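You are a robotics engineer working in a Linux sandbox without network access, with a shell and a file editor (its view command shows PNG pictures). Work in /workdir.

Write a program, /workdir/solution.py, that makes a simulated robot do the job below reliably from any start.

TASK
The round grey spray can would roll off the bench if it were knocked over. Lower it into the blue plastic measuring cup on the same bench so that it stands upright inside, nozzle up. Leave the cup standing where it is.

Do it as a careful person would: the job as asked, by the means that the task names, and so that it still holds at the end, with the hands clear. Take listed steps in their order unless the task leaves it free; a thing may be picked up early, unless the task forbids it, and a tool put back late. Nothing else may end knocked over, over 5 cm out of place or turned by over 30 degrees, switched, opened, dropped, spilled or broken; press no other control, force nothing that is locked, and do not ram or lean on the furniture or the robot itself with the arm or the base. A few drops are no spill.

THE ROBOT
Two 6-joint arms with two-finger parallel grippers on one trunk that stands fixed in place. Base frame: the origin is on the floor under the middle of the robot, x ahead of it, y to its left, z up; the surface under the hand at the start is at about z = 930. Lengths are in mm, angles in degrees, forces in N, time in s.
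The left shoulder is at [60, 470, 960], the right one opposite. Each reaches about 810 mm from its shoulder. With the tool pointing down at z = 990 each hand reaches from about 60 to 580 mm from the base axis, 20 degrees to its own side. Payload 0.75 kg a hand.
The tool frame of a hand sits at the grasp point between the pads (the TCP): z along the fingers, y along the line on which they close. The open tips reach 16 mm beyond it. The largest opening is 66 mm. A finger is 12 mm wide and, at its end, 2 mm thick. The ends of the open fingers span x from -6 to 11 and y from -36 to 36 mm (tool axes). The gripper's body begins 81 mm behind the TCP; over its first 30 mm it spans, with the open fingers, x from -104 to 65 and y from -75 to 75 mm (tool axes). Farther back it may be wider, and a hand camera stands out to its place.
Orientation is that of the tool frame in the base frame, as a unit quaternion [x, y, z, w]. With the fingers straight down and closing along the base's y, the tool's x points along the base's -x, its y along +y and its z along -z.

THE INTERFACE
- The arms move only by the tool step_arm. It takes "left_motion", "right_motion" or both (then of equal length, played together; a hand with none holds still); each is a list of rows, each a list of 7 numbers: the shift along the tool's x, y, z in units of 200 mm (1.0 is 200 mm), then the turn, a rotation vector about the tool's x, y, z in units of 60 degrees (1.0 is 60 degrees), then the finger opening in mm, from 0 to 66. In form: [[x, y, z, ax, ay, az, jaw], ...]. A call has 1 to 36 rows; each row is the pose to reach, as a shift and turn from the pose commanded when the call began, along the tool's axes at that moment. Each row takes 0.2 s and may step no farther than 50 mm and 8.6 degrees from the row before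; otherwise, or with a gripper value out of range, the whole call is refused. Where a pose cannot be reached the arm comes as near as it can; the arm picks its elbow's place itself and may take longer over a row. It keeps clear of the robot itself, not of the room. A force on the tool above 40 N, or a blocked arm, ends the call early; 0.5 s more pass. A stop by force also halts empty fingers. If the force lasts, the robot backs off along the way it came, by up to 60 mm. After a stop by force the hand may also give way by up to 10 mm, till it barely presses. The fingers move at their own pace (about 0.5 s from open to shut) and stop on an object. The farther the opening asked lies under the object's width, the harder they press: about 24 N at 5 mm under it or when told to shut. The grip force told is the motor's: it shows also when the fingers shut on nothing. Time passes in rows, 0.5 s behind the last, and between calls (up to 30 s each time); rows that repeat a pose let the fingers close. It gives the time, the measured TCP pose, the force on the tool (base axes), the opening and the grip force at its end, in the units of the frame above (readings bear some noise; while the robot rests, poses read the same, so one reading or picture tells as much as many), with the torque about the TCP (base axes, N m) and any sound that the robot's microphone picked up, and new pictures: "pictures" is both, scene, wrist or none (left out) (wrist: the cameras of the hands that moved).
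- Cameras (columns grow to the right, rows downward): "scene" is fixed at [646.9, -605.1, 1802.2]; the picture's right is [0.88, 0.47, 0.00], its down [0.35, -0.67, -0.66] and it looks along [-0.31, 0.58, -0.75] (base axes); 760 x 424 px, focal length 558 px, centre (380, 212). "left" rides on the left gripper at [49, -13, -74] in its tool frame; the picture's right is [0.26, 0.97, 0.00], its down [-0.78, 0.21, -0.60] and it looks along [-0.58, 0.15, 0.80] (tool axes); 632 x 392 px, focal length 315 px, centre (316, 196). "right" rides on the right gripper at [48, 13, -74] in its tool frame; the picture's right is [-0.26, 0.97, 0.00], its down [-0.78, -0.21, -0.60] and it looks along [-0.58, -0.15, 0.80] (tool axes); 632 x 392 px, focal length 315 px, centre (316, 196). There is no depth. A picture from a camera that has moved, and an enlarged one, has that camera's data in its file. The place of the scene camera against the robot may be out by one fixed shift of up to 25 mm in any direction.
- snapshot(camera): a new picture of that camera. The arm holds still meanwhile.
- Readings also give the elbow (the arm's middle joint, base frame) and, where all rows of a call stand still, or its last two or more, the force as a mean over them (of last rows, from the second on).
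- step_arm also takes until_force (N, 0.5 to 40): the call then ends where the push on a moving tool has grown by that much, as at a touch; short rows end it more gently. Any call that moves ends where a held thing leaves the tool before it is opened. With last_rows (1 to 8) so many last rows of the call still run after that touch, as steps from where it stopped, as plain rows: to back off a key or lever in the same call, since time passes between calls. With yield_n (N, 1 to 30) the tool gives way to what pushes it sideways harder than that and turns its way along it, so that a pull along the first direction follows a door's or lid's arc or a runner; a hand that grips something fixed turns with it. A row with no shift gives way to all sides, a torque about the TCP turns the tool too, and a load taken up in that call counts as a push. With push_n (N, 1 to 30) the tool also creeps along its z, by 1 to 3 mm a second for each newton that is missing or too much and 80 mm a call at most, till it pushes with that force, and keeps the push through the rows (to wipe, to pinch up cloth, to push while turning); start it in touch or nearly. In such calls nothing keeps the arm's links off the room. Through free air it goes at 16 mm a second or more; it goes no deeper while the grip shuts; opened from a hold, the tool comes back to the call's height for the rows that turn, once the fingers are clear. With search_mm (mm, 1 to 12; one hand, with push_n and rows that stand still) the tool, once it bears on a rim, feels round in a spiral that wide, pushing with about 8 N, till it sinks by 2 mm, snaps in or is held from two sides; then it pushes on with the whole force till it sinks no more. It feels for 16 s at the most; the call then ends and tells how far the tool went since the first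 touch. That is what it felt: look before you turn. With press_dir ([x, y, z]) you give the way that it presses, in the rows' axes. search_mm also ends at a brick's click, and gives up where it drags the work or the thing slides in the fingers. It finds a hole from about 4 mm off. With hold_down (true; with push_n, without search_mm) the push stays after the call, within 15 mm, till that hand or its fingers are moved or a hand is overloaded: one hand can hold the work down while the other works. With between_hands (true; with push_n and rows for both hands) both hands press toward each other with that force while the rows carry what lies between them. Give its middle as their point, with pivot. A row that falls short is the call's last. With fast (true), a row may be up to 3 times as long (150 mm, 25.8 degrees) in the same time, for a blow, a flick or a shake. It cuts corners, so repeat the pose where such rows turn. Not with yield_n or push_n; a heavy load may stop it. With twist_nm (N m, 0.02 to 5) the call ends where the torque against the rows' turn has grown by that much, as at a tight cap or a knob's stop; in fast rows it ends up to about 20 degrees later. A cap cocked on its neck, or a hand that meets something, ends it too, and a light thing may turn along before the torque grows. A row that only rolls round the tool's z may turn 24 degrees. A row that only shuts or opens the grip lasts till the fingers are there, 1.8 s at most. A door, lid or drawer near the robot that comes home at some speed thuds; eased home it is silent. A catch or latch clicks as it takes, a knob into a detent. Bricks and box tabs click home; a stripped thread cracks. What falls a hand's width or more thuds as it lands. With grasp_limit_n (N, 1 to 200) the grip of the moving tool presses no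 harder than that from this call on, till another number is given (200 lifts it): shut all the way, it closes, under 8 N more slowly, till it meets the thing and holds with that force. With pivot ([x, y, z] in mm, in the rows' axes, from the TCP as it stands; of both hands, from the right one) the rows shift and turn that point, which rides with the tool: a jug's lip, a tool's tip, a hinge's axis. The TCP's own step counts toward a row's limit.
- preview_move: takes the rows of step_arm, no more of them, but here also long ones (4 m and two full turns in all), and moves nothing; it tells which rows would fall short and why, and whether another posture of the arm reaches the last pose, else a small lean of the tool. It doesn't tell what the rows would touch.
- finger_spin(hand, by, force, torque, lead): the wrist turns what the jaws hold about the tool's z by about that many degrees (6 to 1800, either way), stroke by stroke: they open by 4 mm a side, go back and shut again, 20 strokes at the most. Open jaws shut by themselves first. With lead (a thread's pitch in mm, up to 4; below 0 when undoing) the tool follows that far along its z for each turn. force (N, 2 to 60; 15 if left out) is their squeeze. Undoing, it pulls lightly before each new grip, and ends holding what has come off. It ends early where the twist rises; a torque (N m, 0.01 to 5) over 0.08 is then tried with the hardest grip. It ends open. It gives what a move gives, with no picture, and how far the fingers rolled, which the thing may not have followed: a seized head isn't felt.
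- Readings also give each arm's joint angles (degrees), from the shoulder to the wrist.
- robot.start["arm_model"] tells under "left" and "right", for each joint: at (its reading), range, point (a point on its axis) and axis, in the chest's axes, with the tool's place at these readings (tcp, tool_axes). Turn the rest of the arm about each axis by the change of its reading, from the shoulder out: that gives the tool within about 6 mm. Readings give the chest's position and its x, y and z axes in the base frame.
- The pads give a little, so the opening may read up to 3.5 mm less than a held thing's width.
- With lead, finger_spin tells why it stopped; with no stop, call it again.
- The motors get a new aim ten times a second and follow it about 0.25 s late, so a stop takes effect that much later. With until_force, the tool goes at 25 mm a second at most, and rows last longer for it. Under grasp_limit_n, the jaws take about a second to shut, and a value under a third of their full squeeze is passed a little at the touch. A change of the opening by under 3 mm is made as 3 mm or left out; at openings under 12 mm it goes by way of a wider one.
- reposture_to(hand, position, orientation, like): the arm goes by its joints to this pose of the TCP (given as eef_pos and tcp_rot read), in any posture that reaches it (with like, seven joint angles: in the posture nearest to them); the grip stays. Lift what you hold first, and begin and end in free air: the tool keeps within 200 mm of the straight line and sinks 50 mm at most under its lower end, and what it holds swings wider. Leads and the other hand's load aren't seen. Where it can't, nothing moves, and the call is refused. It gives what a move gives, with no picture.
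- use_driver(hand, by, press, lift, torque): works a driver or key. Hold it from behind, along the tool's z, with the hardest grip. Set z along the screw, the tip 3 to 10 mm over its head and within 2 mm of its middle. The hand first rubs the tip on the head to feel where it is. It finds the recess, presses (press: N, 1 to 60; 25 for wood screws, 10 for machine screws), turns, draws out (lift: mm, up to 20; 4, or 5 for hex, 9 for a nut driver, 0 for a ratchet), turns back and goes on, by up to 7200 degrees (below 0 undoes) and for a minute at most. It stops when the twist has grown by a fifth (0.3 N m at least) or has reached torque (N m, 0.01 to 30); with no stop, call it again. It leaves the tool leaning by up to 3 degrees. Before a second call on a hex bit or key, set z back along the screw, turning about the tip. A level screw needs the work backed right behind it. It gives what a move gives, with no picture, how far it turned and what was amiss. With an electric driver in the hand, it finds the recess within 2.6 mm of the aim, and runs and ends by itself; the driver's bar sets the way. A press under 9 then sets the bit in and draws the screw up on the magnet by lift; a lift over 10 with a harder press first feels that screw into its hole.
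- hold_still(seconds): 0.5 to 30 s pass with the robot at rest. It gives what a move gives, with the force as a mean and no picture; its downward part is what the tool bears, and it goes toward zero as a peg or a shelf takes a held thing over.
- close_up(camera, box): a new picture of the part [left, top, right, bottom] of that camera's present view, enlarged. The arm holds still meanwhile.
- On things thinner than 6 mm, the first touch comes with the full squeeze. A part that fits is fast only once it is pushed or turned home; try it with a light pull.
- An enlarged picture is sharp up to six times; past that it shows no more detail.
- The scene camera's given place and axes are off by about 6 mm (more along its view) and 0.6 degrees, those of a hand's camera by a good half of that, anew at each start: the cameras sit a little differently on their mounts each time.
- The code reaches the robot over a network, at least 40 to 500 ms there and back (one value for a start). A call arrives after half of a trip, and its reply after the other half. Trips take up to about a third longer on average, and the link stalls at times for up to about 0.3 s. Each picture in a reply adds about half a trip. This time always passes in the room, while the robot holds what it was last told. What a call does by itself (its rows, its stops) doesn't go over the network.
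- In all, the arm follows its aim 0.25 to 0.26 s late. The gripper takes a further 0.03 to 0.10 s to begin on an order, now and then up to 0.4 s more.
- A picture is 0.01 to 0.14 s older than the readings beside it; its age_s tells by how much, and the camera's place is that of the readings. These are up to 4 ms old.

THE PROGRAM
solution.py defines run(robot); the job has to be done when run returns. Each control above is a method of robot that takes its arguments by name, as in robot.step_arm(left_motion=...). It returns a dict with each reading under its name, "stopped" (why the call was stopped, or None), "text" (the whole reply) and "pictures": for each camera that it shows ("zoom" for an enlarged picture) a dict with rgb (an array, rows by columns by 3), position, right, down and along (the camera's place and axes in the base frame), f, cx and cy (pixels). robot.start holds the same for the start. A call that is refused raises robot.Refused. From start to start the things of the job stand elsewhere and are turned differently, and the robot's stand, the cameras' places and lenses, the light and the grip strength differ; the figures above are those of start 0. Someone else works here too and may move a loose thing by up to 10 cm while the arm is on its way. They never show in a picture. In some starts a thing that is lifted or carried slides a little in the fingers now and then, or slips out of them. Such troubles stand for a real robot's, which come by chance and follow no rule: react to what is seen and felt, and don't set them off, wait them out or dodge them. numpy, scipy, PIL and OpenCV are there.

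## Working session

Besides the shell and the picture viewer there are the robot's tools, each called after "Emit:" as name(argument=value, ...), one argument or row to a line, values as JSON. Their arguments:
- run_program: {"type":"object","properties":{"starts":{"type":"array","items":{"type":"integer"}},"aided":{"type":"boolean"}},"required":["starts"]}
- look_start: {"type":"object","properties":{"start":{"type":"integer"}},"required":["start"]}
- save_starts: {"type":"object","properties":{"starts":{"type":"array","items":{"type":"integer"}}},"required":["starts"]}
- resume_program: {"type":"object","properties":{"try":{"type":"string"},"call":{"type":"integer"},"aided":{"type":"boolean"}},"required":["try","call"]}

Start 0 reads:
clock: 0.0
left_eef_pos: [300.0, 469.6, 1158.0]
left_tcp_rot: [0.0, 1.0, 0.0, -0.003]
left_wrist_force: [0.2, 0.2, -0.7]
left_torque: [-0.02, -0.07, -0.04]
left_gripper_width: 65.9
left_gripper_force: 0.0
left_joint angles: [0.1, -19.4, 0.0, 90.9, 0.0, 108.8, 0.1]
left_elbow: [16.0, 470.1, 1262.9]
right_eef_pos: [300.4, -470.2, 1157.5]
right_tcp_rot: [-0.001, 1.0, -0.001, -0.004]
right_wrist_force: [-0.3, 0.3, -0.3]
right_torque: [-0.04, -0.05, 0.04]
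right_gripper_width: 65.9
right_gripper_force: 0.0
right_joint angles: [0.0, -19.3, 0.0, 90.9, -0.1, 108.8, -0.2]
right_elbow: [16.8, -470.0, 1262.9]
chest position: [0.0, 0.0, 960.1]
chest axes: [[1.0, 0.0, 0.0], [0.0, 1.0, 0.0], [0.0, 0.0, 1.0]]
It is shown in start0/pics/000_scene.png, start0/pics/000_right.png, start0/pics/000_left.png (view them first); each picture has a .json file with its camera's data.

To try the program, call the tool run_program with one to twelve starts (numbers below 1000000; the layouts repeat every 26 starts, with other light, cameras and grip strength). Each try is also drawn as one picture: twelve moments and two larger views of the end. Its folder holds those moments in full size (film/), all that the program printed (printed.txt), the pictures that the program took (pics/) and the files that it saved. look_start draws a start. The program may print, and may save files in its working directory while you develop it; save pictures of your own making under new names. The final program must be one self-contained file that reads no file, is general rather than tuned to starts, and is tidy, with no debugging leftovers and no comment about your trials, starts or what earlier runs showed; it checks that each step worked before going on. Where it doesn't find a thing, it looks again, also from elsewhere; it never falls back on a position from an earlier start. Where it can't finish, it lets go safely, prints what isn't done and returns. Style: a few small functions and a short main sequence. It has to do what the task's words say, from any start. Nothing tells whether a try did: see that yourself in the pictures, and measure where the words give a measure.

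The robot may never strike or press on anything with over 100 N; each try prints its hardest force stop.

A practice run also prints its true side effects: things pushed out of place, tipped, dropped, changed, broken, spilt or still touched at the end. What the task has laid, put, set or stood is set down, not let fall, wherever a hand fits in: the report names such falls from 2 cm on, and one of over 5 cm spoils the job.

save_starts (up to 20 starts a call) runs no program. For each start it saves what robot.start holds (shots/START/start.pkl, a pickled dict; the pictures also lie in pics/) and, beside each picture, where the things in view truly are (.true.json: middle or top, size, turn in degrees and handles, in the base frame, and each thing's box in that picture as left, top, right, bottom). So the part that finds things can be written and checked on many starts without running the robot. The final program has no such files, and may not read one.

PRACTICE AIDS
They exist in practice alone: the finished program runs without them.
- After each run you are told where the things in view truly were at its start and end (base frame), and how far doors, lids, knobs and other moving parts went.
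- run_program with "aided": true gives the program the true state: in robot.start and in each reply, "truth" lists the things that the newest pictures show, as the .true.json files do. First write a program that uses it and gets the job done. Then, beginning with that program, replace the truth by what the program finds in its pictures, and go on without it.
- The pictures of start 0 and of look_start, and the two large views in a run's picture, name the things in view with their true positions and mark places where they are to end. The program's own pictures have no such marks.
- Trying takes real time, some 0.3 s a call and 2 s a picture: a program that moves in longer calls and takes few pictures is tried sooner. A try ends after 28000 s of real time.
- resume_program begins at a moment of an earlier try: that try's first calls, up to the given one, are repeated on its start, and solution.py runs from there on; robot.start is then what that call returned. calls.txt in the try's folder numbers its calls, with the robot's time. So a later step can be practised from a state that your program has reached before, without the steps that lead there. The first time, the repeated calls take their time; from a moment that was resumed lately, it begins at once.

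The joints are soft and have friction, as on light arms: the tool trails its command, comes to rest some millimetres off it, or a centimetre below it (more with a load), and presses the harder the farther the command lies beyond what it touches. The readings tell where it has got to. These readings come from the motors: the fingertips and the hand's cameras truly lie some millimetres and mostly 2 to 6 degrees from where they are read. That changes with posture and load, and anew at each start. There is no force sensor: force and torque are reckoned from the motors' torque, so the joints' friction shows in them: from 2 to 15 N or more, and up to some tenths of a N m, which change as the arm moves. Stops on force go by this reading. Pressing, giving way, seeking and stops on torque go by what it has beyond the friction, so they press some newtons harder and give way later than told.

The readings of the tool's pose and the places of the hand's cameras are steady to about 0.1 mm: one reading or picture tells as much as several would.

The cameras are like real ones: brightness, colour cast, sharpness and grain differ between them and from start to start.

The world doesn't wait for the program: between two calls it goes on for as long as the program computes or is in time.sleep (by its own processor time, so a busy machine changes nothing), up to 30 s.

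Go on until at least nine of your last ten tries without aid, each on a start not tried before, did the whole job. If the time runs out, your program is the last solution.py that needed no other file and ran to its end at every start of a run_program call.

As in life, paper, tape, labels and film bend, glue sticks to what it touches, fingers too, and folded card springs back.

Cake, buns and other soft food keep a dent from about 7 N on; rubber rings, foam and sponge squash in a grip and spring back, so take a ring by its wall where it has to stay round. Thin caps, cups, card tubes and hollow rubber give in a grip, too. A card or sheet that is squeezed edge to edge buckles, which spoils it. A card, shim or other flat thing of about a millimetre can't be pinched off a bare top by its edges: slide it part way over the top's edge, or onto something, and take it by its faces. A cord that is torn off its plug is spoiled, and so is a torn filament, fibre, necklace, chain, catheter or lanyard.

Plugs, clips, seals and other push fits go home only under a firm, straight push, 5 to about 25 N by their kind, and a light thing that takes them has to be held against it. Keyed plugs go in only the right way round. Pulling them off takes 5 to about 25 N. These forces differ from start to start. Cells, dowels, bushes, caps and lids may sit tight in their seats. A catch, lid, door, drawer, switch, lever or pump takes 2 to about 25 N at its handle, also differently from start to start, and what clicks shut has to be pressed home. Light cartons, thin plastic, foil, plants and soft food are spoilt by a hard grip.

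```bash
cd /workdir; ls -laR . | head -50; cat start0/pics/*.json
```

```text
.:
total 16
drwxr-xr-x  4 agent agent 4096 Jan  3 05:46 .
drwxr-xr-x 22 root  root  4096 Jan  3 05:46 ..
drwxr-xr-x  2 agent agent 4096 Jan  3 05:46 pics
drwxr-xr-x  3 agent agent 4096 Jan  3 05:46 start0

./pics:
total 8
drwxr-xr-x 2 agent agent 4096 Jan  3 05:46 .
drwxr-xr-x 4 agent agent 4096 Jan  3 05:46 ..

./start0:
total 12
drwxr-xr-x 3 agent agent 4096 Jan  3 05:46 .
drwxr-xr-x 4 agent agent 4096 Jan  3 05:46 ..
drwxr-xr-x 2 agent agent 4096 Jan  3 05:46 pics

./start0/pics:
total 1052
drwxr-xr-x 2 agent agent   4096 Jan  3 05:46 .
drwxr-xr-x 3 agent agent   4096 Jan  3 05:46 ..
-rw-r--r-- 1 agent agent    196 Jan  1  1970 000_left.json
-rw-r--r-- 1 agent agent 298689 Jan  1  1970 000_left.png
-rw-r--r-- 1 agent agent    199 Jan  1  1970 000_right.json
-rw-r--r-- 1 agent agent 269281 Jan  1  1970 000_right.png
-rw-r--r-- 1 agent agent    194 Jan  1  1970 000_scene.json
-rw-r--r-- 1 agent agent 483690 Jan  1  1970 000_scene.png
{"position": [250.3, 455.3, 1233.2], "right": [-0.2567, 0.9665, 0.0026], "down": [0.7782, 0.2051, 0.5936], "along": [0.5731, 0.1543, -0.8048], "f": 315.3, "cx": 316.0, "cy": 196.0, "age_s": 0.029}{"position": [252.0, -457.1, 1232.6], "right": [0.2535, 0.9673, -0.0018], "down": [0.7803, -0.2034, 0.5915], "along": [0.5718, -0.1515, -0.8063], "f": 315.3, "cx": 316.0, "cy": 196.0, "age_s": 0.048}{"position": [646.9, -605.1, 1802.2], "right": [0.884, 0.4675, 0.0], "down": [0.3527, -0.6669, -0.6564], "along": [-0.3069, 0.5802, -0.7544], "f": 558.4, "cx": 380.0, "cy": 212.0, "age_s": 0.08}
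```

View /workdir/start0/pics/000_scene.png

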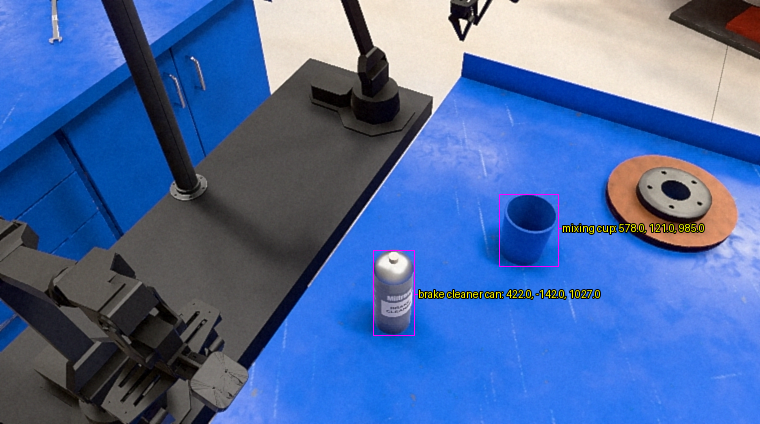

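View /workdir/start0/pics/000_right.png

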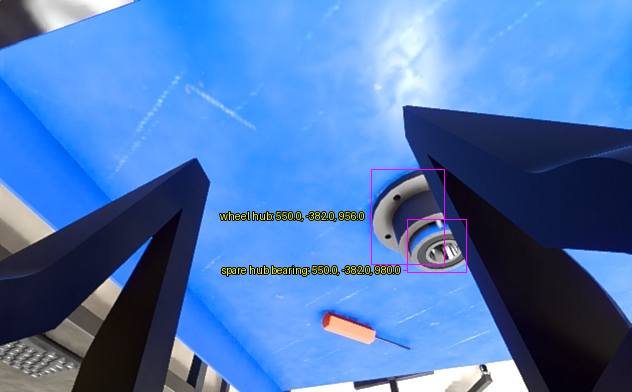

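View /workdir/start0/pics/000_left.png

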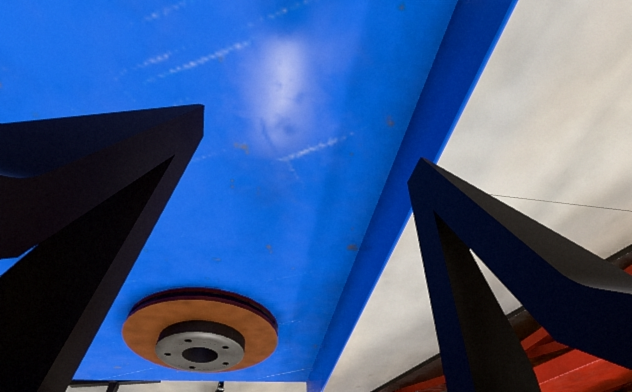

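Emit:
save_starts(
  starts=[0,1,2,3,4,5,6,7,8,9,10,11,12,13,14,15,16,17,18,19],
)

```text
shots/0: start.pkl, pics/000_scene.true.json, pics/000_right.true.json, pics/000_left.true.json
shots/1: start.pkl, pics/000_scene.true.json, pics/000_right.true.json, pics/000_left.true.json
shots/2: start.pkl, pics/000_scene.true.json, pics/000_right.true.json, pics/000_left.true.json
shots/3: start.pkl, pics/000_scene.true.json, pics/000_right.true.json, pics/000_left.true.json
shots/4: start.pkl, pics/000_scene.true.json, pics/000_right.true.json, pics/000_left.true.json
shots/5: start.pkl, pics/000_scene.true.json, pics/000_right.true.json, pics/000_left.true.json
shots/6: start.pkl, pics/000_scene.true.json, pics/000_right.true.json, pics/000_left.true.json
shots/7: start.pkl, pics/000_scene.true.json, pics/000_right.true.json, pics/000_left.true.json
shots/8: start.pkl, pics/000_scene.true.json, pics/000_right.true.json, pics/000_left.true.json
shots/9: start.pkl, pics/000_scene.true.json, pics/000_right.true.json, pics/000_left.true.json
shots/10: start.pkl, pics/000_scene.true.json, pics/000_right.true.json, pics/000_left.true.json
shots/11: start.pkl, pics/000_scene.true.json, pics/000_right.true.json, pics/000_left.true.json
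shots/12: start.pkl, pics/000_scene.true.json, pics/000_right.true.json, pics/000_left.true.json
shots/13: start.pkl, pics/000_scene.true.json, pics/000_right.true.json, pics/000_left.true.json
shots/14: start.pkl, pics/000_scene.true.json, pics/000_right.true.json, pics/000_left.true.json
shots/15: start.pkl, pics/000_scene.true.json, pics/000_right.true.json, pics/000_left.true.json
shots/16: start.pkl, pics/000_scene.true.json, pics/000_right.true.json, pics/000_left.true.json
shots/17: start.pkl, pics/000_scene.true.json, pics/000_right.true.json, pics/000_left.true.json
shots/18: start.pkl, pics/000_scene.true.json, pics/000_right.true.json, pics/000_left.true.json
shots/19: start.pkl, pics/000_scene.true.json, pics/000_right.true.json, pics/000_left.true.json
```

Emit:
save_starts(
  starts=[20,21,22,23,24,25,26,27,28,29,30,31,32,33,34,35,36,37,38,39],
)

```text
shots/20: start.pkl, pics/000_scene.true.json, pics/000_right.true.json, pics/000_left.true.json
shots/21: start.pkl, pics/000_scene.true.json, pics/000_right.true.json, pics/000_left.true.json
shots/22: start.pkl, pics/000_scene.true.json, pics/000_right.true.json, pics/000_left.true.json
shots/23: start.pkl, pics/000_scene.true.json, pics/000_right.true.json, pics/000_left.true.json
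shots/24: start.pkl, pics/000_scene.true.json, pics/000_right.true.json, pics/000_left.true.json
shots/25: start.pkl, pics/000_scene.true.json, pics/000_right.true.json, pics/000_left.true.json
shots/26: start.pkl, pics/000_scene.true.json, pics/000_right.true.json, pics/000_left.true.json
shots/27: start.pkl, pics/000_scene.true.json, pics/000_right.true.json, pics/000_left.true.json
shots/28: start.pkl, pics/000_scene.true.json, pics/000_right.true.json, pics/000_left.true.json
shots/29: start.pkl, pics/000_scene.true.json, pics/000_right.true.json, pics/000_left.true.json
shots/30: start.pkl, pics/000_scene.true.json, pics/000_right.true.json, pics/000_left.true.json
shots/31: start.pkl, pics/000_scene.true.json, pics/000_right.true.json, pics/000_left.true.json
shots/32: start.pkl, pics/000_scene.true.json, pics/000_right.true.json, pics/000_left.true.json
shots/33: start.pkl, pics/000_scene.true.json, pics/000_right.true.json, pics/000_left.true.json
shots/34: start.pkl, pics/000_scene.true.json, pics/000_right.true.json, pics/000_left.true.json
shots/35: start.pkl, pics/000_scene.true.json, pics/000_right.true.json, pics/000_left.true.json
shots/36: start.pkl, pics/000_scene.true.json, pics/000_right.true.json, pics/000_left.true.json
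shots/37: start.pkl, pics/000_scene.true.json, pics/000_right.true.json, pics/000_left.true.json
shots/38: start.pkl, pics/000_scene.true.json, pics/000_right.true.json, pics/000_left.true.json
shots/39: start.pkl, pics/000_scene.true.json, pics/000_right.true.json, pics/000_left.true.json
```

```bash
cd /workdir; ls shots/0 shots/0/pics; cat shots/0/pics/*.true.json; python -c "
import pickle
s=pickle.load(open('shots/0/start.pkl','rb'))
for k,v in s.items():
    if k!='pictures': print(k,repr(v))
print({k:{a:(b if a!='rgb' else b.shape) for a,b in v.items()} for k,v in s['pictures'].items()})
"; nproc; free -g; python -V; pip list 2>/dev/null
```

```text
shots/0:
pics
start.pkl

shots/0/pics:
000_left.json
000_left.png
000_left.true.json
000_right.json
000_right.png
000_right.true.json
000_scene.json
000_scene.png
000_scene.true.json
{"time_s": 0.0, "things": [{"name": "brake cleaner can", "centre": [422.0, -142.0, 1027.0], "size": [66.0, 66.0, 194.0], "yaw": 53.0, "tilt": 0, "foot_top_z": [930.0, 1124.0]}, {"name": "mixing cup", "centre": [578.0, 121.0, 985.0], "size": [96.0, 94.0, 110.0], "yaw": 115.0, "tilt": 0, "foot_top_z": [930.0, 1040.0]}, {"name": "spare hub bearing", "centre": [550.0, -382.0, 980.0], "moves": "slides", "axis": [0.0, 0.0, -1.0], "now": 0.0, "shut_open": [0.0, 16.0]}, {"name": "wheel hub", "centre": [550.0, -382.0, 956.0], "size": [140.0, 140.0, 52.0], "yaw": -70.0, "tilt": 0, "foot_top_z": [930.0, 982.0]}]}{"time_s": 0.0, "things": [{"name": "brake cleaner can", "centre": [422.0, -142.0, 1027.0], "size": [66.0, 66.0, 194.0], "yaw": 53.0, "tilt": 0, "foot_top_z": [930.0, 1124.0]}, {"name": "mixing cup", "centre": [578.0, 121.0, 985.0], "size": [96.0, 94.0, 110.0], "yaw": 115.0, "tilt": 0, "foot_top_z": [930.0, 1040.0]}, {"name": "spare hub bearing",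 "centre": [550.0, -382.0, 980.0], "moves": "slides", "axis": [0.0, 0.0, -1.0], "now": 0.0, "shut_open": [0.0, 16.0], "box": [407, 219, 466, 272]}, {"name": "wheel hub", "centre": [550.0, -382.0, 956.0], "size": [140.0, 140.0, 52.0], "yaw": -70.0, "tilt": 0, "foot_top_z": [930.0, 982.0], "box": [371, 169, 444, 264]}]}{"time_s": 0.0, "things": [{"name": "brake cleaner can", "centre": [422.0, -142.0, 1027.0], "size": [66.0, 66.0, 194.0], "yaw": 53.0, "tilt": 0, "foot_top_z": [930.0, 1124.0], "box": [373, 250, 414, 335]}, {"name": "mixing cup", "centre": [578.0, 121.0, 985.0], "size": [96.0, 94.0, 110.0], "yaw": 115.0, "tilt": 0, "foot_top_z": [930.0, 1040.0], "box": [499, 194, 558, 266]}, {"name": "spare hub bearing", "centre": [550.0, -382.0, 980.0], "moves": "slides", "axis": [0.0, 0.0, -1.0], "now": 0.0, "shut_open": [0.0, 16.0]}, {"name": "wheel hub", "centre": [550.0, -382.0, 956.0], "size": [140.0, 140.0, 52.0], "yaw": -70.0, "tilt": 0, "foot_top_z": [930.0, 982.0]}]}stopped None
text 'clock: 0.0\nleft_eef_pos: [300.0, 469.6, 1158.0]\nleft_tcp_rot: [0.0, 1.0, 0.0, -0.003]\nleft_wrist_force: [0.2, 0.2, -0.7]\nleft_torque: [-0.02, -0.07, -0.04]\nleft_gripper_width: 65.9\nleft_gripper_force: 0.0\nleft_joint angles: [0.1, -19.4, 0.0, 90.9, 0.0, 108.8, 0.1]\nleft_elbow: [16.0, 470.1, 1262.9]\nright_eef_pos: [300.4, -470.2, 1157.5]\nright_tcp_rot: [-0.001, 1.0, -0.001, -0.004]\nright_wrist_force: [-0.3, 0.3, -0.3]\nright_torque: [-0.04, -0.05, 0.04]\nright_gripper_width: 65.9\nright_gripper_force: 0.0\nright_joint angles: [0.0, -19.3, 0.0, 90.9, -0.1, 108.8, -0.2]\nright_elbow: [16.8, -470.0, 1262.9]\nchest position: [0.0, 0.0, 960.1]\nchest axes: [[1.0, 0.0, 0.0], [0.0, 1.0, 0.0], [0.0, 0.0, 1.0]]'
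clock 0.0
left_eef_pos [300.0, 469.6, 1158.0]
left_tcp_rot [0.0, 1.0, 0.0, -0.003]
left_wrist_force [0.2, 0.2, -0.7]
left_torque [-0.02, -0.07, -0.04]
left_gripper_width 65.9
left_gripper_force 0.0
left_joint angles [0.1, -19.4, 0.0, 90.9, 0.0, 108.8, 0.1]
left_elbow [16.0, 470.1, 1262.9]
right_eef_pos [300.4, -470.2, 1157.5]
right_tcp_rot [-0.001, 1.0, -0.001, -0.004]
right_wrist_force [-0.3, 0.3, -0.3]
right_torque [-0.04, -0.05, 0.04]
right_gripper_width 65.9
right_gripper_force 0.0
right_joint angles [0.0, -19.3, 0.0, 90.9, -0.1, 108.8, -0.2]
right_elbow [16.8, -470.0, 1262.9]
chest position [0.0, 0.0, 960.1]
chest axes [[1.0, 0.0, 0.0], [0.0, 1.0, 0.0], [0.0, 0.0, 1.0]]
arm_model {'left': {'at': [0.13, -19.41, 0.0, 90.94, -0.04, 108.77, 0.11], 'range': [[-175.0, 175.0], [-104.0, 70.0], [0.0, 0.0], [2.0, 178.0], [-175.0, 175.0], [-105.0, 126.0], [-175.0, 175.0]], 'point': [[60.0, 470.0, -48.1], [60.0, 470.0, 0.0], [60.0, 470.0, 0.0], [16.5, 470.1, 302.7], [206.2, 469.7, 366.1], [301.0, 469.5, 397.8], [300.5, 469.5, 293.1]], 'axis': [[0.0, 0.0, -1.0], [0.0022, 1.0, 0.0], [0.0, 0.0, 0.0], [0.0022, 1.0, 0.0], [-0.9485, 0.0021, -0.3169], [0.002, 1.0, 0.0007], [0.0052, -0.0007, 1.0]], 'slides': [False, False, False, False, False, False, False], 'tcp': [300.0, 469.6, 198.1], 'tool_axes': [[-1.0, -0.0007, 0.0044], [-0.0007, 1.0, 0.0007], [-0.0044, 0.0007, -1.0]]}, 'right': {'at': [0.0, -19.29, 0.0, 90.93, -0.07, 108.81, -0.21], 'range': [[-175.0, 175.0], [-104.0, 70.0], [0.0, 0.0], [2.0, 178.0], [-175.0, 175.0], [-105.0, 126.0], [-175.0, 175.0]], 'point': [[60.0, -470.0, -48.0], [60.0, -470.0, 0.0], [60.0, -470.0, 0.0], [17.1, -470.0, 302.8], [206.9, -470.0, 365.8], [301.8, -470.0, 397.3], [301.0, -470.1, 292.6]], 'axis': [[0.0, 0.0, 1.0], [0.0001, 1.0, 0.0], [0.0, 0.0, 0.0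], [0.0001, 1.0, 0.0], [0.9491, -0.0001, 0.315], [0.0005, 1.0, -0.0012], [-0.0078, -0.0012, -1.0]], 'slides': [False, False, False, False, False, False, False], 'tcp': [300.3, -470.3, 197.6], 'tool_axes': [[-1.0, -0.0024, 0.007], [-0.0024, 1.0, -0.0012], [-0.007, -0.0012, -1.0]]}}
{'scene': {'position': array([ 646.9, -605.1, 1802.2]), 'right': array([0.884 , 0.4675, 0.    ]), 'down': array([ 0.3527, -0.6669, -0.6564]), 'along': array([-0.3069,  0.5802, -0.7544]), 'f': 558.4, 'cx': 380.0, 'cy': 212.0, 'age_s': 0.08, 'rgb': (424, 760, 3)}, 'right': {'position': array([ 252. , -457.1, 1232.6]), 'right': array([ 0.2535,  0.9673, -0.0018]), 'down': array([ 0.7803, -0.2034,  0.5915]), 'along': array([ 0.5718, -0.1515, -0.8063]), 'f': 315.3, 'cx': 316.0, 'cy': 196.0, 'age_s': 0.048, 'rgb': (392, 632, 3)}, 'left': {'position': array([ 250.3,  455.3, 1233.2]), 'right': array([-0.2567,  0.9665,  0.0026]), 'down': array([0.7782, 0.2051, 0.5936]), 'along': array([ 0.5731,  0.1543, -0.8048]), 'f': 315.3, 'cx': 316.0, 'cy': 196.0, 'age_s': 0.029, 'rgb': (392, 632, 3)}}
2
               total        used        free      shared  buff/cache   available
Mem:               3           0           3           0           0           3
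Swap:              0           0           0
Python 3.13.15
```

```bash
cd /workdir; cat > lst.py <<'E'
import json,pickle,sys,glob
for i in range(40):
    t=json.load(open(f'shots/{i}/pics/000_scene.true.json'))['things']
    s=pickle.load(open(f'shots/{i}/start.pkl','rb'))
    print(i, s['pictures']['scene']['position'],s['pictures']['scene']['f'], s['left_eef_pos'], s['right_eef_pos'], s['chest position'])
    print('    ', '; '.join(f"{x['name']} {[int(v) for v in x['centre']]} {[int(v) for v in x.get('size',[])]}{'' if 'box' in x else ' NB'}" for x in t))
E
python lst.py
python -c "
from PIL import Image, ImageDraw
for k in range(0,36,12):
    im=Image.new('RGB',(570*3,318*4))
    for j in range(12):
        a=Image.open(f'shots/{k+j}/pics/000_scene.png').resize((570,318),Image.LANCZOS)
        ImageDraw.Draw(a).text((5,5),str(k+j),fill='yellow')
        im.paste(a,(570*(j%3),318*(j//3)))
    im.save(f'pics/sheet{k}.png')
"
```

```text
0 [ 646.9 -605.1 1802.2] 558.4 [300.0, 469.6, 1158.0] [300.4, -470.2, 1157.5] [0.0, 0.0, 960.1]
     brake cleaner can [422, -142, 1027] [66, 66, 194]; mixing cup [578, 121, 985] [96, 94, 110]; spare hub bearing [550, -382, 980] [] NB; wheel hub [550, -382, 956] [140, 140, 52] NB
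1 [ 435.3  556.9 1872.1] 582.5 [300.4, 469.9, 1157.6] [300.1, -470.0, 1157.7] [-0.1, -0.1, 960.2]
     brake cleaner can [421, -41, 1027] [66, 66, 194]; mixing cup [444, 130, 985] [96, 94, 110]; spare hub bearing [600, -430, 980] []; wheel hub [600, -430, 956] [140, 140, 52]
2 [ 575.3 -684.7 1786.5] 533.7 [299.6, 470.5, 1157.6] [300.3, -470.1, 1157.6] [-0.1, -0.1, 960.1]
     brake cleaner can [584, -78, 1027] [66, 66, 194]; mixing cup [586, 103, 985] [96, 94, 110]
3 [ 211.7  630.  1803.4] 582.5 [300.1, 470.2, 1157.5] [300.1, -469.9, 1157.6] [0.1, 0.0, 959.9]
     brake cleaner can [403, -84, 1027] [66, 66, 194]; mixing cup [358, 130, 985] [96, 94, 110]; spare hub bearing [550, -344, 980] []; wheel hub [550, -344, 956] [140, 140, 52]
4 [ 828.2 -239.6 1840. ] 582.5 [265.3, 235.3, 1227.3] [300.3, -469.7, 1157.7] [0.0, 0.1, 960.0]
     brake cleaner can [405, 51, 1027] [66, 66, 194]; mixing cup [489, 216, 985] [96, 94, 110]
5 [ 943.6  665.4 2127.9] 582.5 [300.1, 469.8, 1157.7] [300.1, -470.4, 1157.3] [-0.1, -0.0, 960.2]
     brake cleaner can [594, -49, 1027] [66, 66, 194]; mixing cup [500, 72, 985] [96, 94, 110]; spare hub bearing [700, -441, 980] []
6 [ 188.2  505.2 1896.1] 582.5 [300.1, 469.8, 1157.6] [300.0, -469.6, 1157.4] [-0.0, 0.0, 960.0]
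     brake cleaner can [582, 3, 1027] [66, 66, 194]; mixing cup [591, 167, 985] [96, 94, 110]
7 [ 854.4  333.4 1919.7] 582.5 [299.9, 470.1, 1157.7] [300.0, -470.6, 1157.6] [0.1, -0.1, 960.0]
     brake cleaner can [520, -64, 1027] [66, 66, 194]; mixing cup [555, 96, 985] [96, 94, 110]; spare hub bearing [586, -300, 980] []; wheel hub [586, -300, 956] [140, 140, 52]
8 [ 623.7  529.3 1651.9] 582.5 [258.9, 242.3, 1227.4] [300.4, -469.8, 1157.4] [-0.1, 0.0, 960.2]
     brake cleaner can [456, 61, 1027] [66, 66, 194]; mixing cup [587, 186, 985] [96, 94, 110]; spare hub bearing [550, -326, 980] []; wheel hub [550, -326, 956] [140, 140, 52]
9 [   4.3  593.  1774.3] 526.5 [300.4, 470.2, 1157.4] [300.0, -469.7, 1157.2] [-0.0, 0.1, 959.8]
     brake cleaner can [371, -123, 1027] [66, 66, 194]; mixing cup [404, 27, 985] [96, 94, 110]; spare hub bearing [550, -408, 980] []; wheel hub [550, -408, 956] [140, 140, 52]
10 [ 251.6  522.6 1893.4] 582.5 [300.1, 470.5, 1157.6] [300.6, -470.1, 1158.3] [-0.1, 0.0, 959.8]
     brake cleaner can [448, -33, 1027] [66, 66, 194]; mixing cup [366, 97, 985] [96, 94, 110]; spare hub bearing [484, -350, 980] []; wheel hub [484, -350, 956] [140, 140, 52]
11 [ 782.2 -437.3 1763. ] 582.5 [270.8, 228.7, 1227.7] [300.1, -470.1, 1158.0] [-0.1, -0.0, 959.9]
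     brake cleaner can [476, -45, 1027] [66, 66, 194]; mixing cup [411, 197, 985] [96, 94, 110]; wheel hub [550, -269, 956] [140, 140, 52] NB
12 [ 868.6 -202.8 1772.4] 582.5 [297.2, 295.8, 1227.8] [300.5, -469.6, 1158.0] [0.1, 0.1, 960.1]
     brake cleaner can [420, 11, 1027] [66, 66, 194]; mixing cup [415, 211, 985] [96, 94, 110]; spare hub bearing [550, -245, 980] [] NB; wheel hub [550, -245, 956] [140, 140, 52] NB
13 [ 198.1  772.3 2141.9] 582.5 [300.1, 470.4, 1157.8] [300.2, -470.2, 1157.4] [-0.1, 0.1, 960.2]
     brake cleaner can [451, -46, 1027] [66, 66, 194]; mixing cup [347, 118, 985] [96, 94, 110]; spare hub bearing [550, -390, 980] []; wheel hub [550, -390, 956] [140, 140, 52]
14 [  47.4 -524.1 1856.2] 463.4 [300.2, 470.4, 1157.3] [300.6, -469.9, 1157.6] [-0.1, 0.2, 960.0]
     brake cleaner can [436, -135, 1027] [66, 66, 194]; mixing cup [361, 30, 985] [96, 94, 110]; spare hub bearing [550, -423, 980] []; wheel hub [550, -423, 956] [140, 140, 52]
15 [ 778.4 -632.4 2098.7] 582.5 [300.3, 470.1, 1157.3] [300.2, -469.7, 1157.4] [-0.2, 0.1, 960.0]
     brake cleaner can [346, -100, 1027] [66, 66, 194]; mixing cup [304, 32, 985] [96, 94, 110]; spare hub bearing [484, -450, 980] [] NB; wheel hub [484, -450, 956] [140, 140, 52]
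16 [ 985.6  230.7 1680.1] 582.5 [299.8, 470.1, 1157.4] [268.3, -232.6, 1227.6] [-0.0, -0.1, 960.1]
     brake cleaner can [342, -120, 1027] [66, 66, 194]; mixing cup [527, -109, 985] [96, 94, 110]
17 [1041.1   27.7 1674. ] 582.5 [300.1, 469.8, 1157.1] [299.9, -470.2, 1157.4] [0.1, -0.0, 960.1]
     brake cleaner can [375, -119, 1027] [66, 66, 194]; mixing cup [425, 48, 985] [96, 94, 110]; spare hub bearing [550, -425, 980] []; wheel hub [550, -425, 956] [140, 140, 52]
18 [ 547.2   43.3 2065.8] 582.5 [300.4, 470.3, 1157.1] [300.2, -470.1, 1157.6] [0.0, 0.1, 959.9]
     brake cleaner can [528, -203, 1027] [66, 66, 194]; mixing cup [485, 54, 985] [96, 94, 110]; spare hub bearing [607, -500, 980] []; wheel hub [607, -500, 956] [140, 140, 52]
19 [1099.5   67.9 1696.8] 582.5 [300.4, 469.5, 1157.0] [300.1, -470.2, 1157.7] [0.0, 0.0, 960.1]
     brake cleaner can [465, -27, 1027] [66, 66, 194]; mixing cup [468, 91, 985] [96, 94, 110]; spare hub bearing [550, -267, 980] []; wheel hub [550, -267, 956] [140, 140, 52]
20 [ 904.2  -28.3 1811.5] 574.2 [269.0, 231.1, 1227.5] [300.0, -470.3, 1158.0] [-0.2, 0.0, 960.1]
     brake cleaner can [387, 20, 1027] [66, 66, 194]; mixing cup [576, 180, 985] [96, 94, 110]; spare hub bearing [550, -292, 980] []; wheel hub [550, -292, 956] [140, 140, 52]
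21 [  92.2  598.2 1777.5] 536.6 [300.1, 469.4, 1157.6] [300.3, -469.8, 1157.6] [-0.0, 0.1, 960.1]
     brake cleaner can [500, -18, 1027] [66, 66, 194]; mixing cup [533, 219, 985] [96, 94, 110]; spare hub bearing [550, -370, 980] []; wheel hub [550, -370, 956] [140, 140, 52]
22 [ 938.4 -140.1 1813.7] 582.5 [300.1, 470.2, 1158.1] [300.4, -470.4, 1157.0] [0.1, 0.0, 959.9]
     brake cleaner can [376, -110, 1027] [66, 66, 194]; mixing cup [483, 96, 985] [96, 94, 110]; spare hub bearing [532, -250, 980] []; wheel hub [532, -250, 956] [140, 140, 52]
23 [ 937.2  193.9 1886. ] 582.5 [299.9, 469.8, 1157.7] [300.7, -470.2, 1157.3] [-0.1, -0.0, 960.1]
     brake cleaner can [418, 8, 1027] [66, 66, 194]; mixing cup [586, 198, 985] [96, 94, 110]; spare hub bearing [550, -291, 980] []; wheel hub [550, -291, 956] [140, 140, 52]
24 [ 951.   739.8 1979.3] 582.5 [300.2, 470.1, 1157.4] [300.6, -469.8, 1158.0] [0.0, -0.1, 960.1]
     brake cleaner can [375, 8, 1027] [66, 66, 194]; mixing cup [509, 150, 985] [96, 94, 110]; spare hub bearing [527, -350, 980] []; wheel hub [527, -350, 956] [140, 140, 52]
25 [-110.3  408.5 1807.9] 582.5 [300.1, 470.4, 1157.8] [300.6, -470.1, 1157.5] [0.1, -0.1, 960.1]
     brake cleaner can [464, -44, 1027] [66, 66, 194]; mixing cup [487, 151, 985] [96, 94, 110]; spare hub bearing [600, -359, 980] []; wheel hub [600, -359, 956] [140, 140, 52]
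26 [ 800.  676. 1633.] 582.5 [300.0, 469.5, 1158.0] [300.1, -470.3, 1157.5] [-0.0, -0.1, 959.9]
     brake cleaner can [422, -142, 1027] [66, 66, 194]; mixing cup [578, 121, 985] [96, 94, 110]; spare hub bearing [550, -382, 980] []; wheel hub [550, -382, 956] [140, 140, 52]
27 [1284.4  339.2 1911.2] 582.5 [300.6, 469.8, 1158.0] [300.1, -469.9, 1157.7] [0.1, 0.2, 960.0]
     brake cleaner can [421, -41, 1027] [66, 66, 194]; mixing cup [444, 130, 985] [96, 94, 110]; spare hub bearing [600, -430, 980] []; wheel hub [600, -430, 956] [140, 140, 52]
28 [ 559.4  691.1 1776.9] 582.5 [299.8, 470.7, 1157.5] [300.2, -470.0, 1157.6] [-0.1, 0.1, 960.0]
     brake cleaner can [584, -78, 1027] [66, 66, 194]; mixing cup [586, 103, 985] [96, 94, 110]
29 [ 477.8  721.9 1658.5] 582.5 [300.3, 469.1, 1157.7] [300.0, -469.9, 1157.7] [0.1, -0.1, 960.0]
     brake cleaner can [403, -84, 1027] [66, 66, 194]; mixing cup [358, 130, 985] [96, 94, 110]; spare hub bearing [550, -344, 980] []; wheel hub [550, -344, 956] [140, 140, 52]
30 [ 793.8 -338.9 1821.6] 582.5 [290.4, 302.3, 1227.7] [300.4, -469.3, 1157.7] [-0.1, 0.0, 960.1]
     brake cleaner can [405, 51, 1027] [66, 66, 194]; mixing cup [489, 216, 985] [96, 94, 110]
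31 [ 207.1 -494.2 1905.5] 582.5 [300.1, 469.7, 1157.7] [300.4, -470.3, 1157.4] [0.1, 0.1, 960.0]
     brake cleaner can [594, -49, 1027] [66, 66, 194]; mixing cup [500, 72, 985] [96, 94, 110]; spare hub bearing [700, -441, 980] [] NB
32 [1070.7 -326.5 1808. ] 582.5 [299.8, 469.7, 1157.3] [300.0, -469.7, 1157.5] [0.1, -0.2, 960.0]
     brake cleaner can [582, 3, 1027] [66, 66, 194]; mixing cup [591, 167, 985] [96, 94, 110]
33 [ 919.   511.9 1762.7] 582.5 [300.1, 470.4, 1157.5] [300.2, -470.3, 1158.2] [-0.0, 0.1, 959.9]
     brake cleaner can [520, -64, 1027] [66, 66, 194]; mixing cup [555, 96, 985] [96, 94, 110]; spare hub bearing [586, -300, 980] []; wheel hub [586, -300, 956] [140, 140, 52]
34 [1368.2 -249.3 1983.7] 582.5 [300.1, 470.6, 1157.2] [300.1, -469.8, 1157.6] [0.0, -0.0, 960.0]
     brake cleaner can [456, 61, 1027] [66, 66, 194]; mixing cup [587, 186, 985] [96, 94, 110]; spare hub bearing [550, -326, 980] []; wheel hub [550, -326, 956] [140, 140, 52]
35 [ 404.3 -584.9 1840.6] 582.5 [300.4, 470.2, 1157.1] [300.0, -469.6, 1157.2] [-0.0, -0.1, 960.1]
     brake cleaner can [371, -123, 1027] [66, 66, 194]; mixing cup [404, 27, 985] [96, 94, 110]; spare hub bearing [550, -408, 980] [] NB; wheel hub [550, -408, 956] [140, 140, 52] NB
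36 [ -19.8  586.1 1761. ] 582.5 [300.0, 470.5, 1157.0] [300.3, -470.0, 1158.4] [-0.1, -0.1, 960.0]
     brake cleaner can [448, -33, 1027] [66, 66, 194]; mixing cup [366, 97, 985] [96, 94, 110]; spare hub bearing [484, -350, 980] []; wheel hub [484, -350, 956] [140, 140, 52]
37 [ 697.5  667.2 1644.3] 582.5 [300.2, 470.3, 1158.0] [299.9, -469.9, 1158.1] [-0.0, 0.0, 960.0]
     brake cleaner can [476, -45, 1027] [66, 66, 194]; mixing cup [411, 197, 985] [96, 94, 110]; spare hub bearing [550, -269, 980] []; wheel hub [550, -269, 956] [140, 140, 52]
38 [-284.5  305.4 1749.5] 582.5 [300.4, 470.1, 1157.5] [300.4, -469.6, 1157.9] [-0.0, -0.2, 959.8]
     brake cleaner can [420, 11, 1027] [66, 66, 194]; mixing cup [415, 211, 985] [96, 94, 110]; spare hub bearing [550, -245, 980] []; wheel hub [550, -245, 956] [140, 140, 52]
39 [ 818.2  197.6 1865.9] 582.5 [300.2, 470.3, 1157.6] [300.2, -470.2, 1157.6] [0.0, -0.1, 960.0]
     brake cleaner can [451, -46, 1027] [66, 66, 194]; mixing cup [347, 118, 985] [96, 94, 110]; spare hub bearing [550, -390, 980] []; wheel hub [550, -390, 956] [140, 140, 52]
```

View /workdir/pics/sheet0.png

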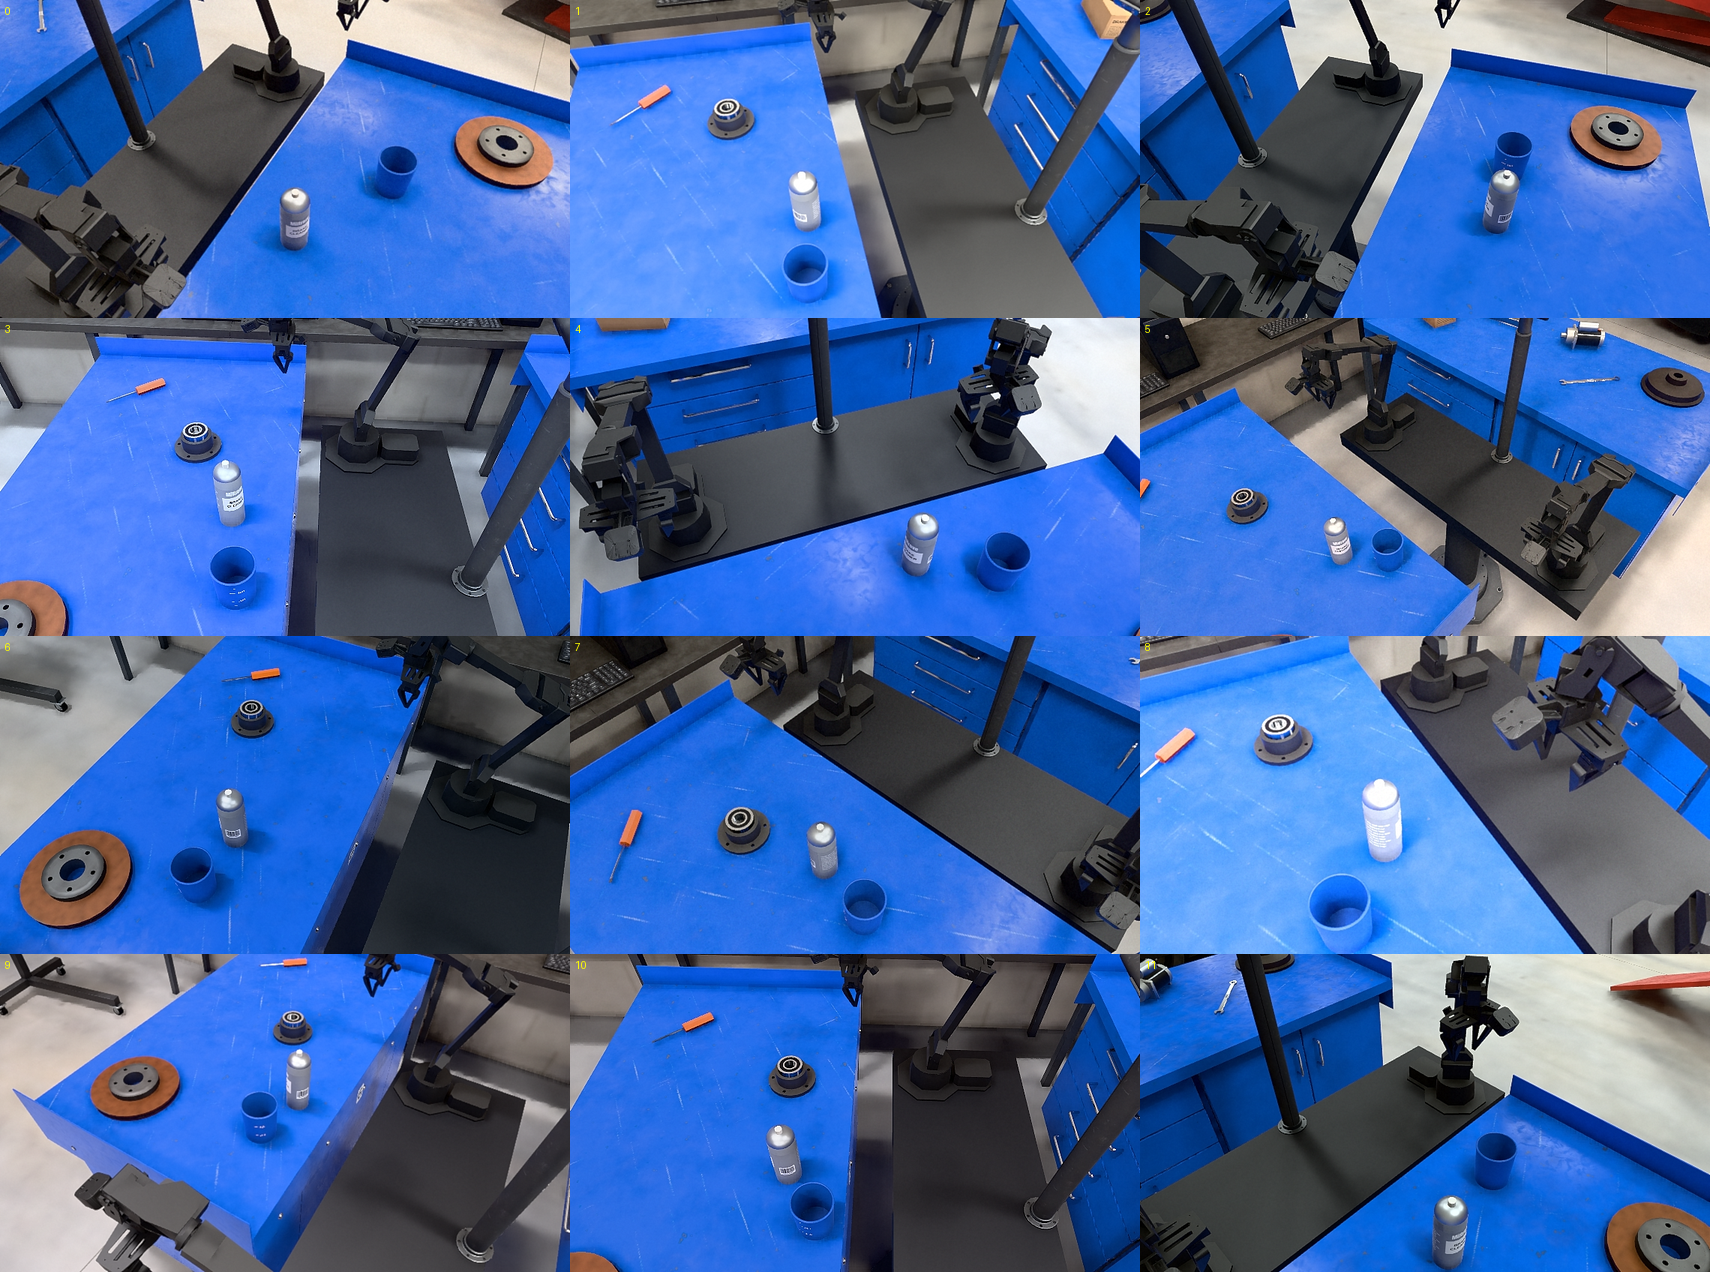

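View /workdir/pics/sheet12.png

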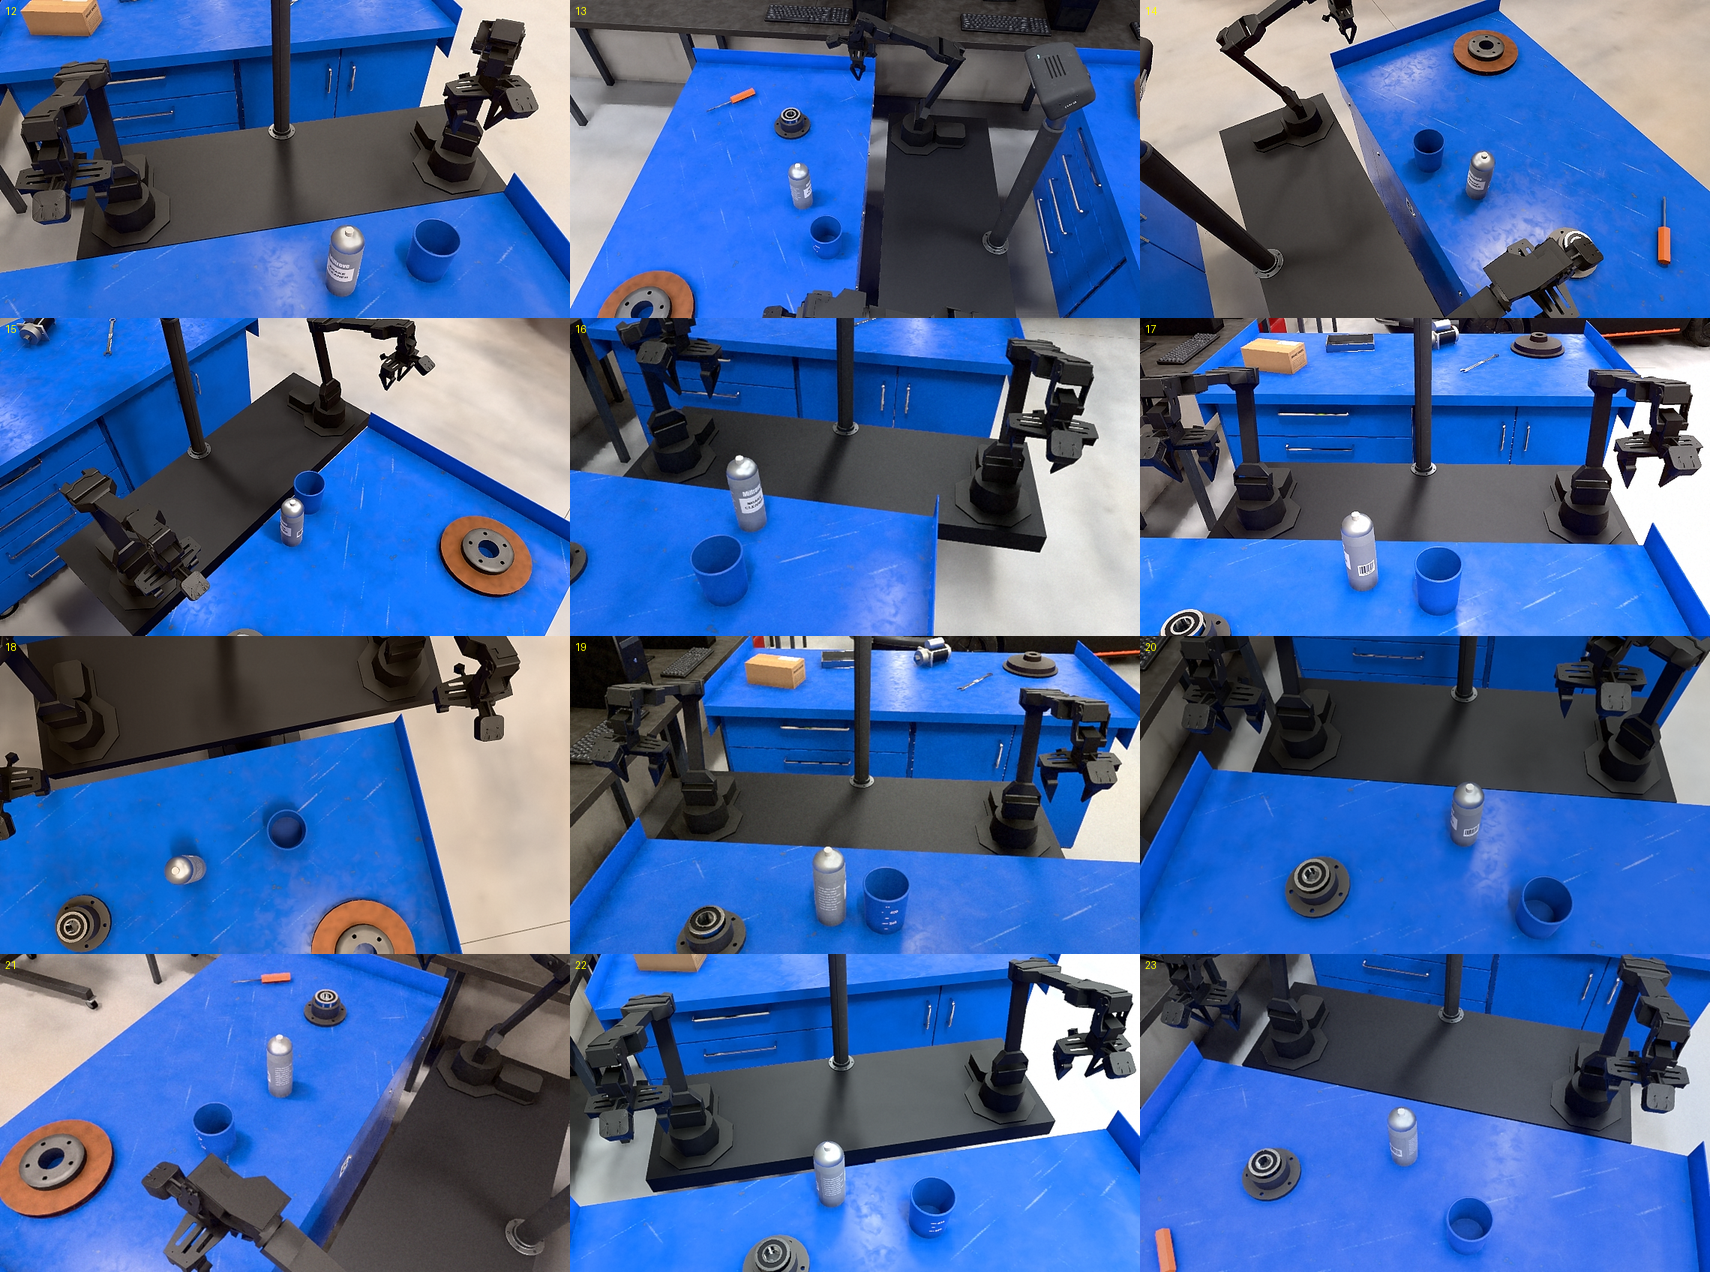

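```bash
cd /workdir; cat > solution.py <<'E'
import numpy as np
def proj(c,p):
    d=np.array(p,float)-c['position']; z=d@c['along']
    return np.array([c['cx']+c['f']*(d@c['right'])/z, c['cy']+c['f']*(d@c['down'])/z])
def run(robot):
    s=robot.start
    print(s['truth'])
    c=s['pictures']['scene']
    T=s['truth']
    T=T['things'] if isinstance(T,dict) else T
    for t in T:
        if t['name'] in('brake cleaner can','mixing cup'):
            u,v=proj(c,t['centre'])
            r=robot.close_up(camera='scene',box=[int(u-60),int(v-60),int(u+60),min(424,int(v+60))])
            print({k:v for k,v in r.items() if k!='pictures'})
            print({k:{a:(b if a!='rgb' else b.shape) for a,b in v.items()} for k,v in r['pictures'].items()})
            if 'can' in t['name']:
                u,v=proj(c,np.array(t['centre'])+[0,0,80])
                r=robot.close_up(camera='scene',box=[int(u-40),int(v-25),int(u+40),int(v+25)])
                print({k:{a:(b if a!='rgb' else b.shape) for a,b in v.items()} for k,v in r['pictures'].items()})
    print(robot.preview_move(left_motion=[[0,0,0,0,1.5,0,66]]))
    print([a for a in dir(robot) if not a.startswith('_')])
E
```

```text
(no output)
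```

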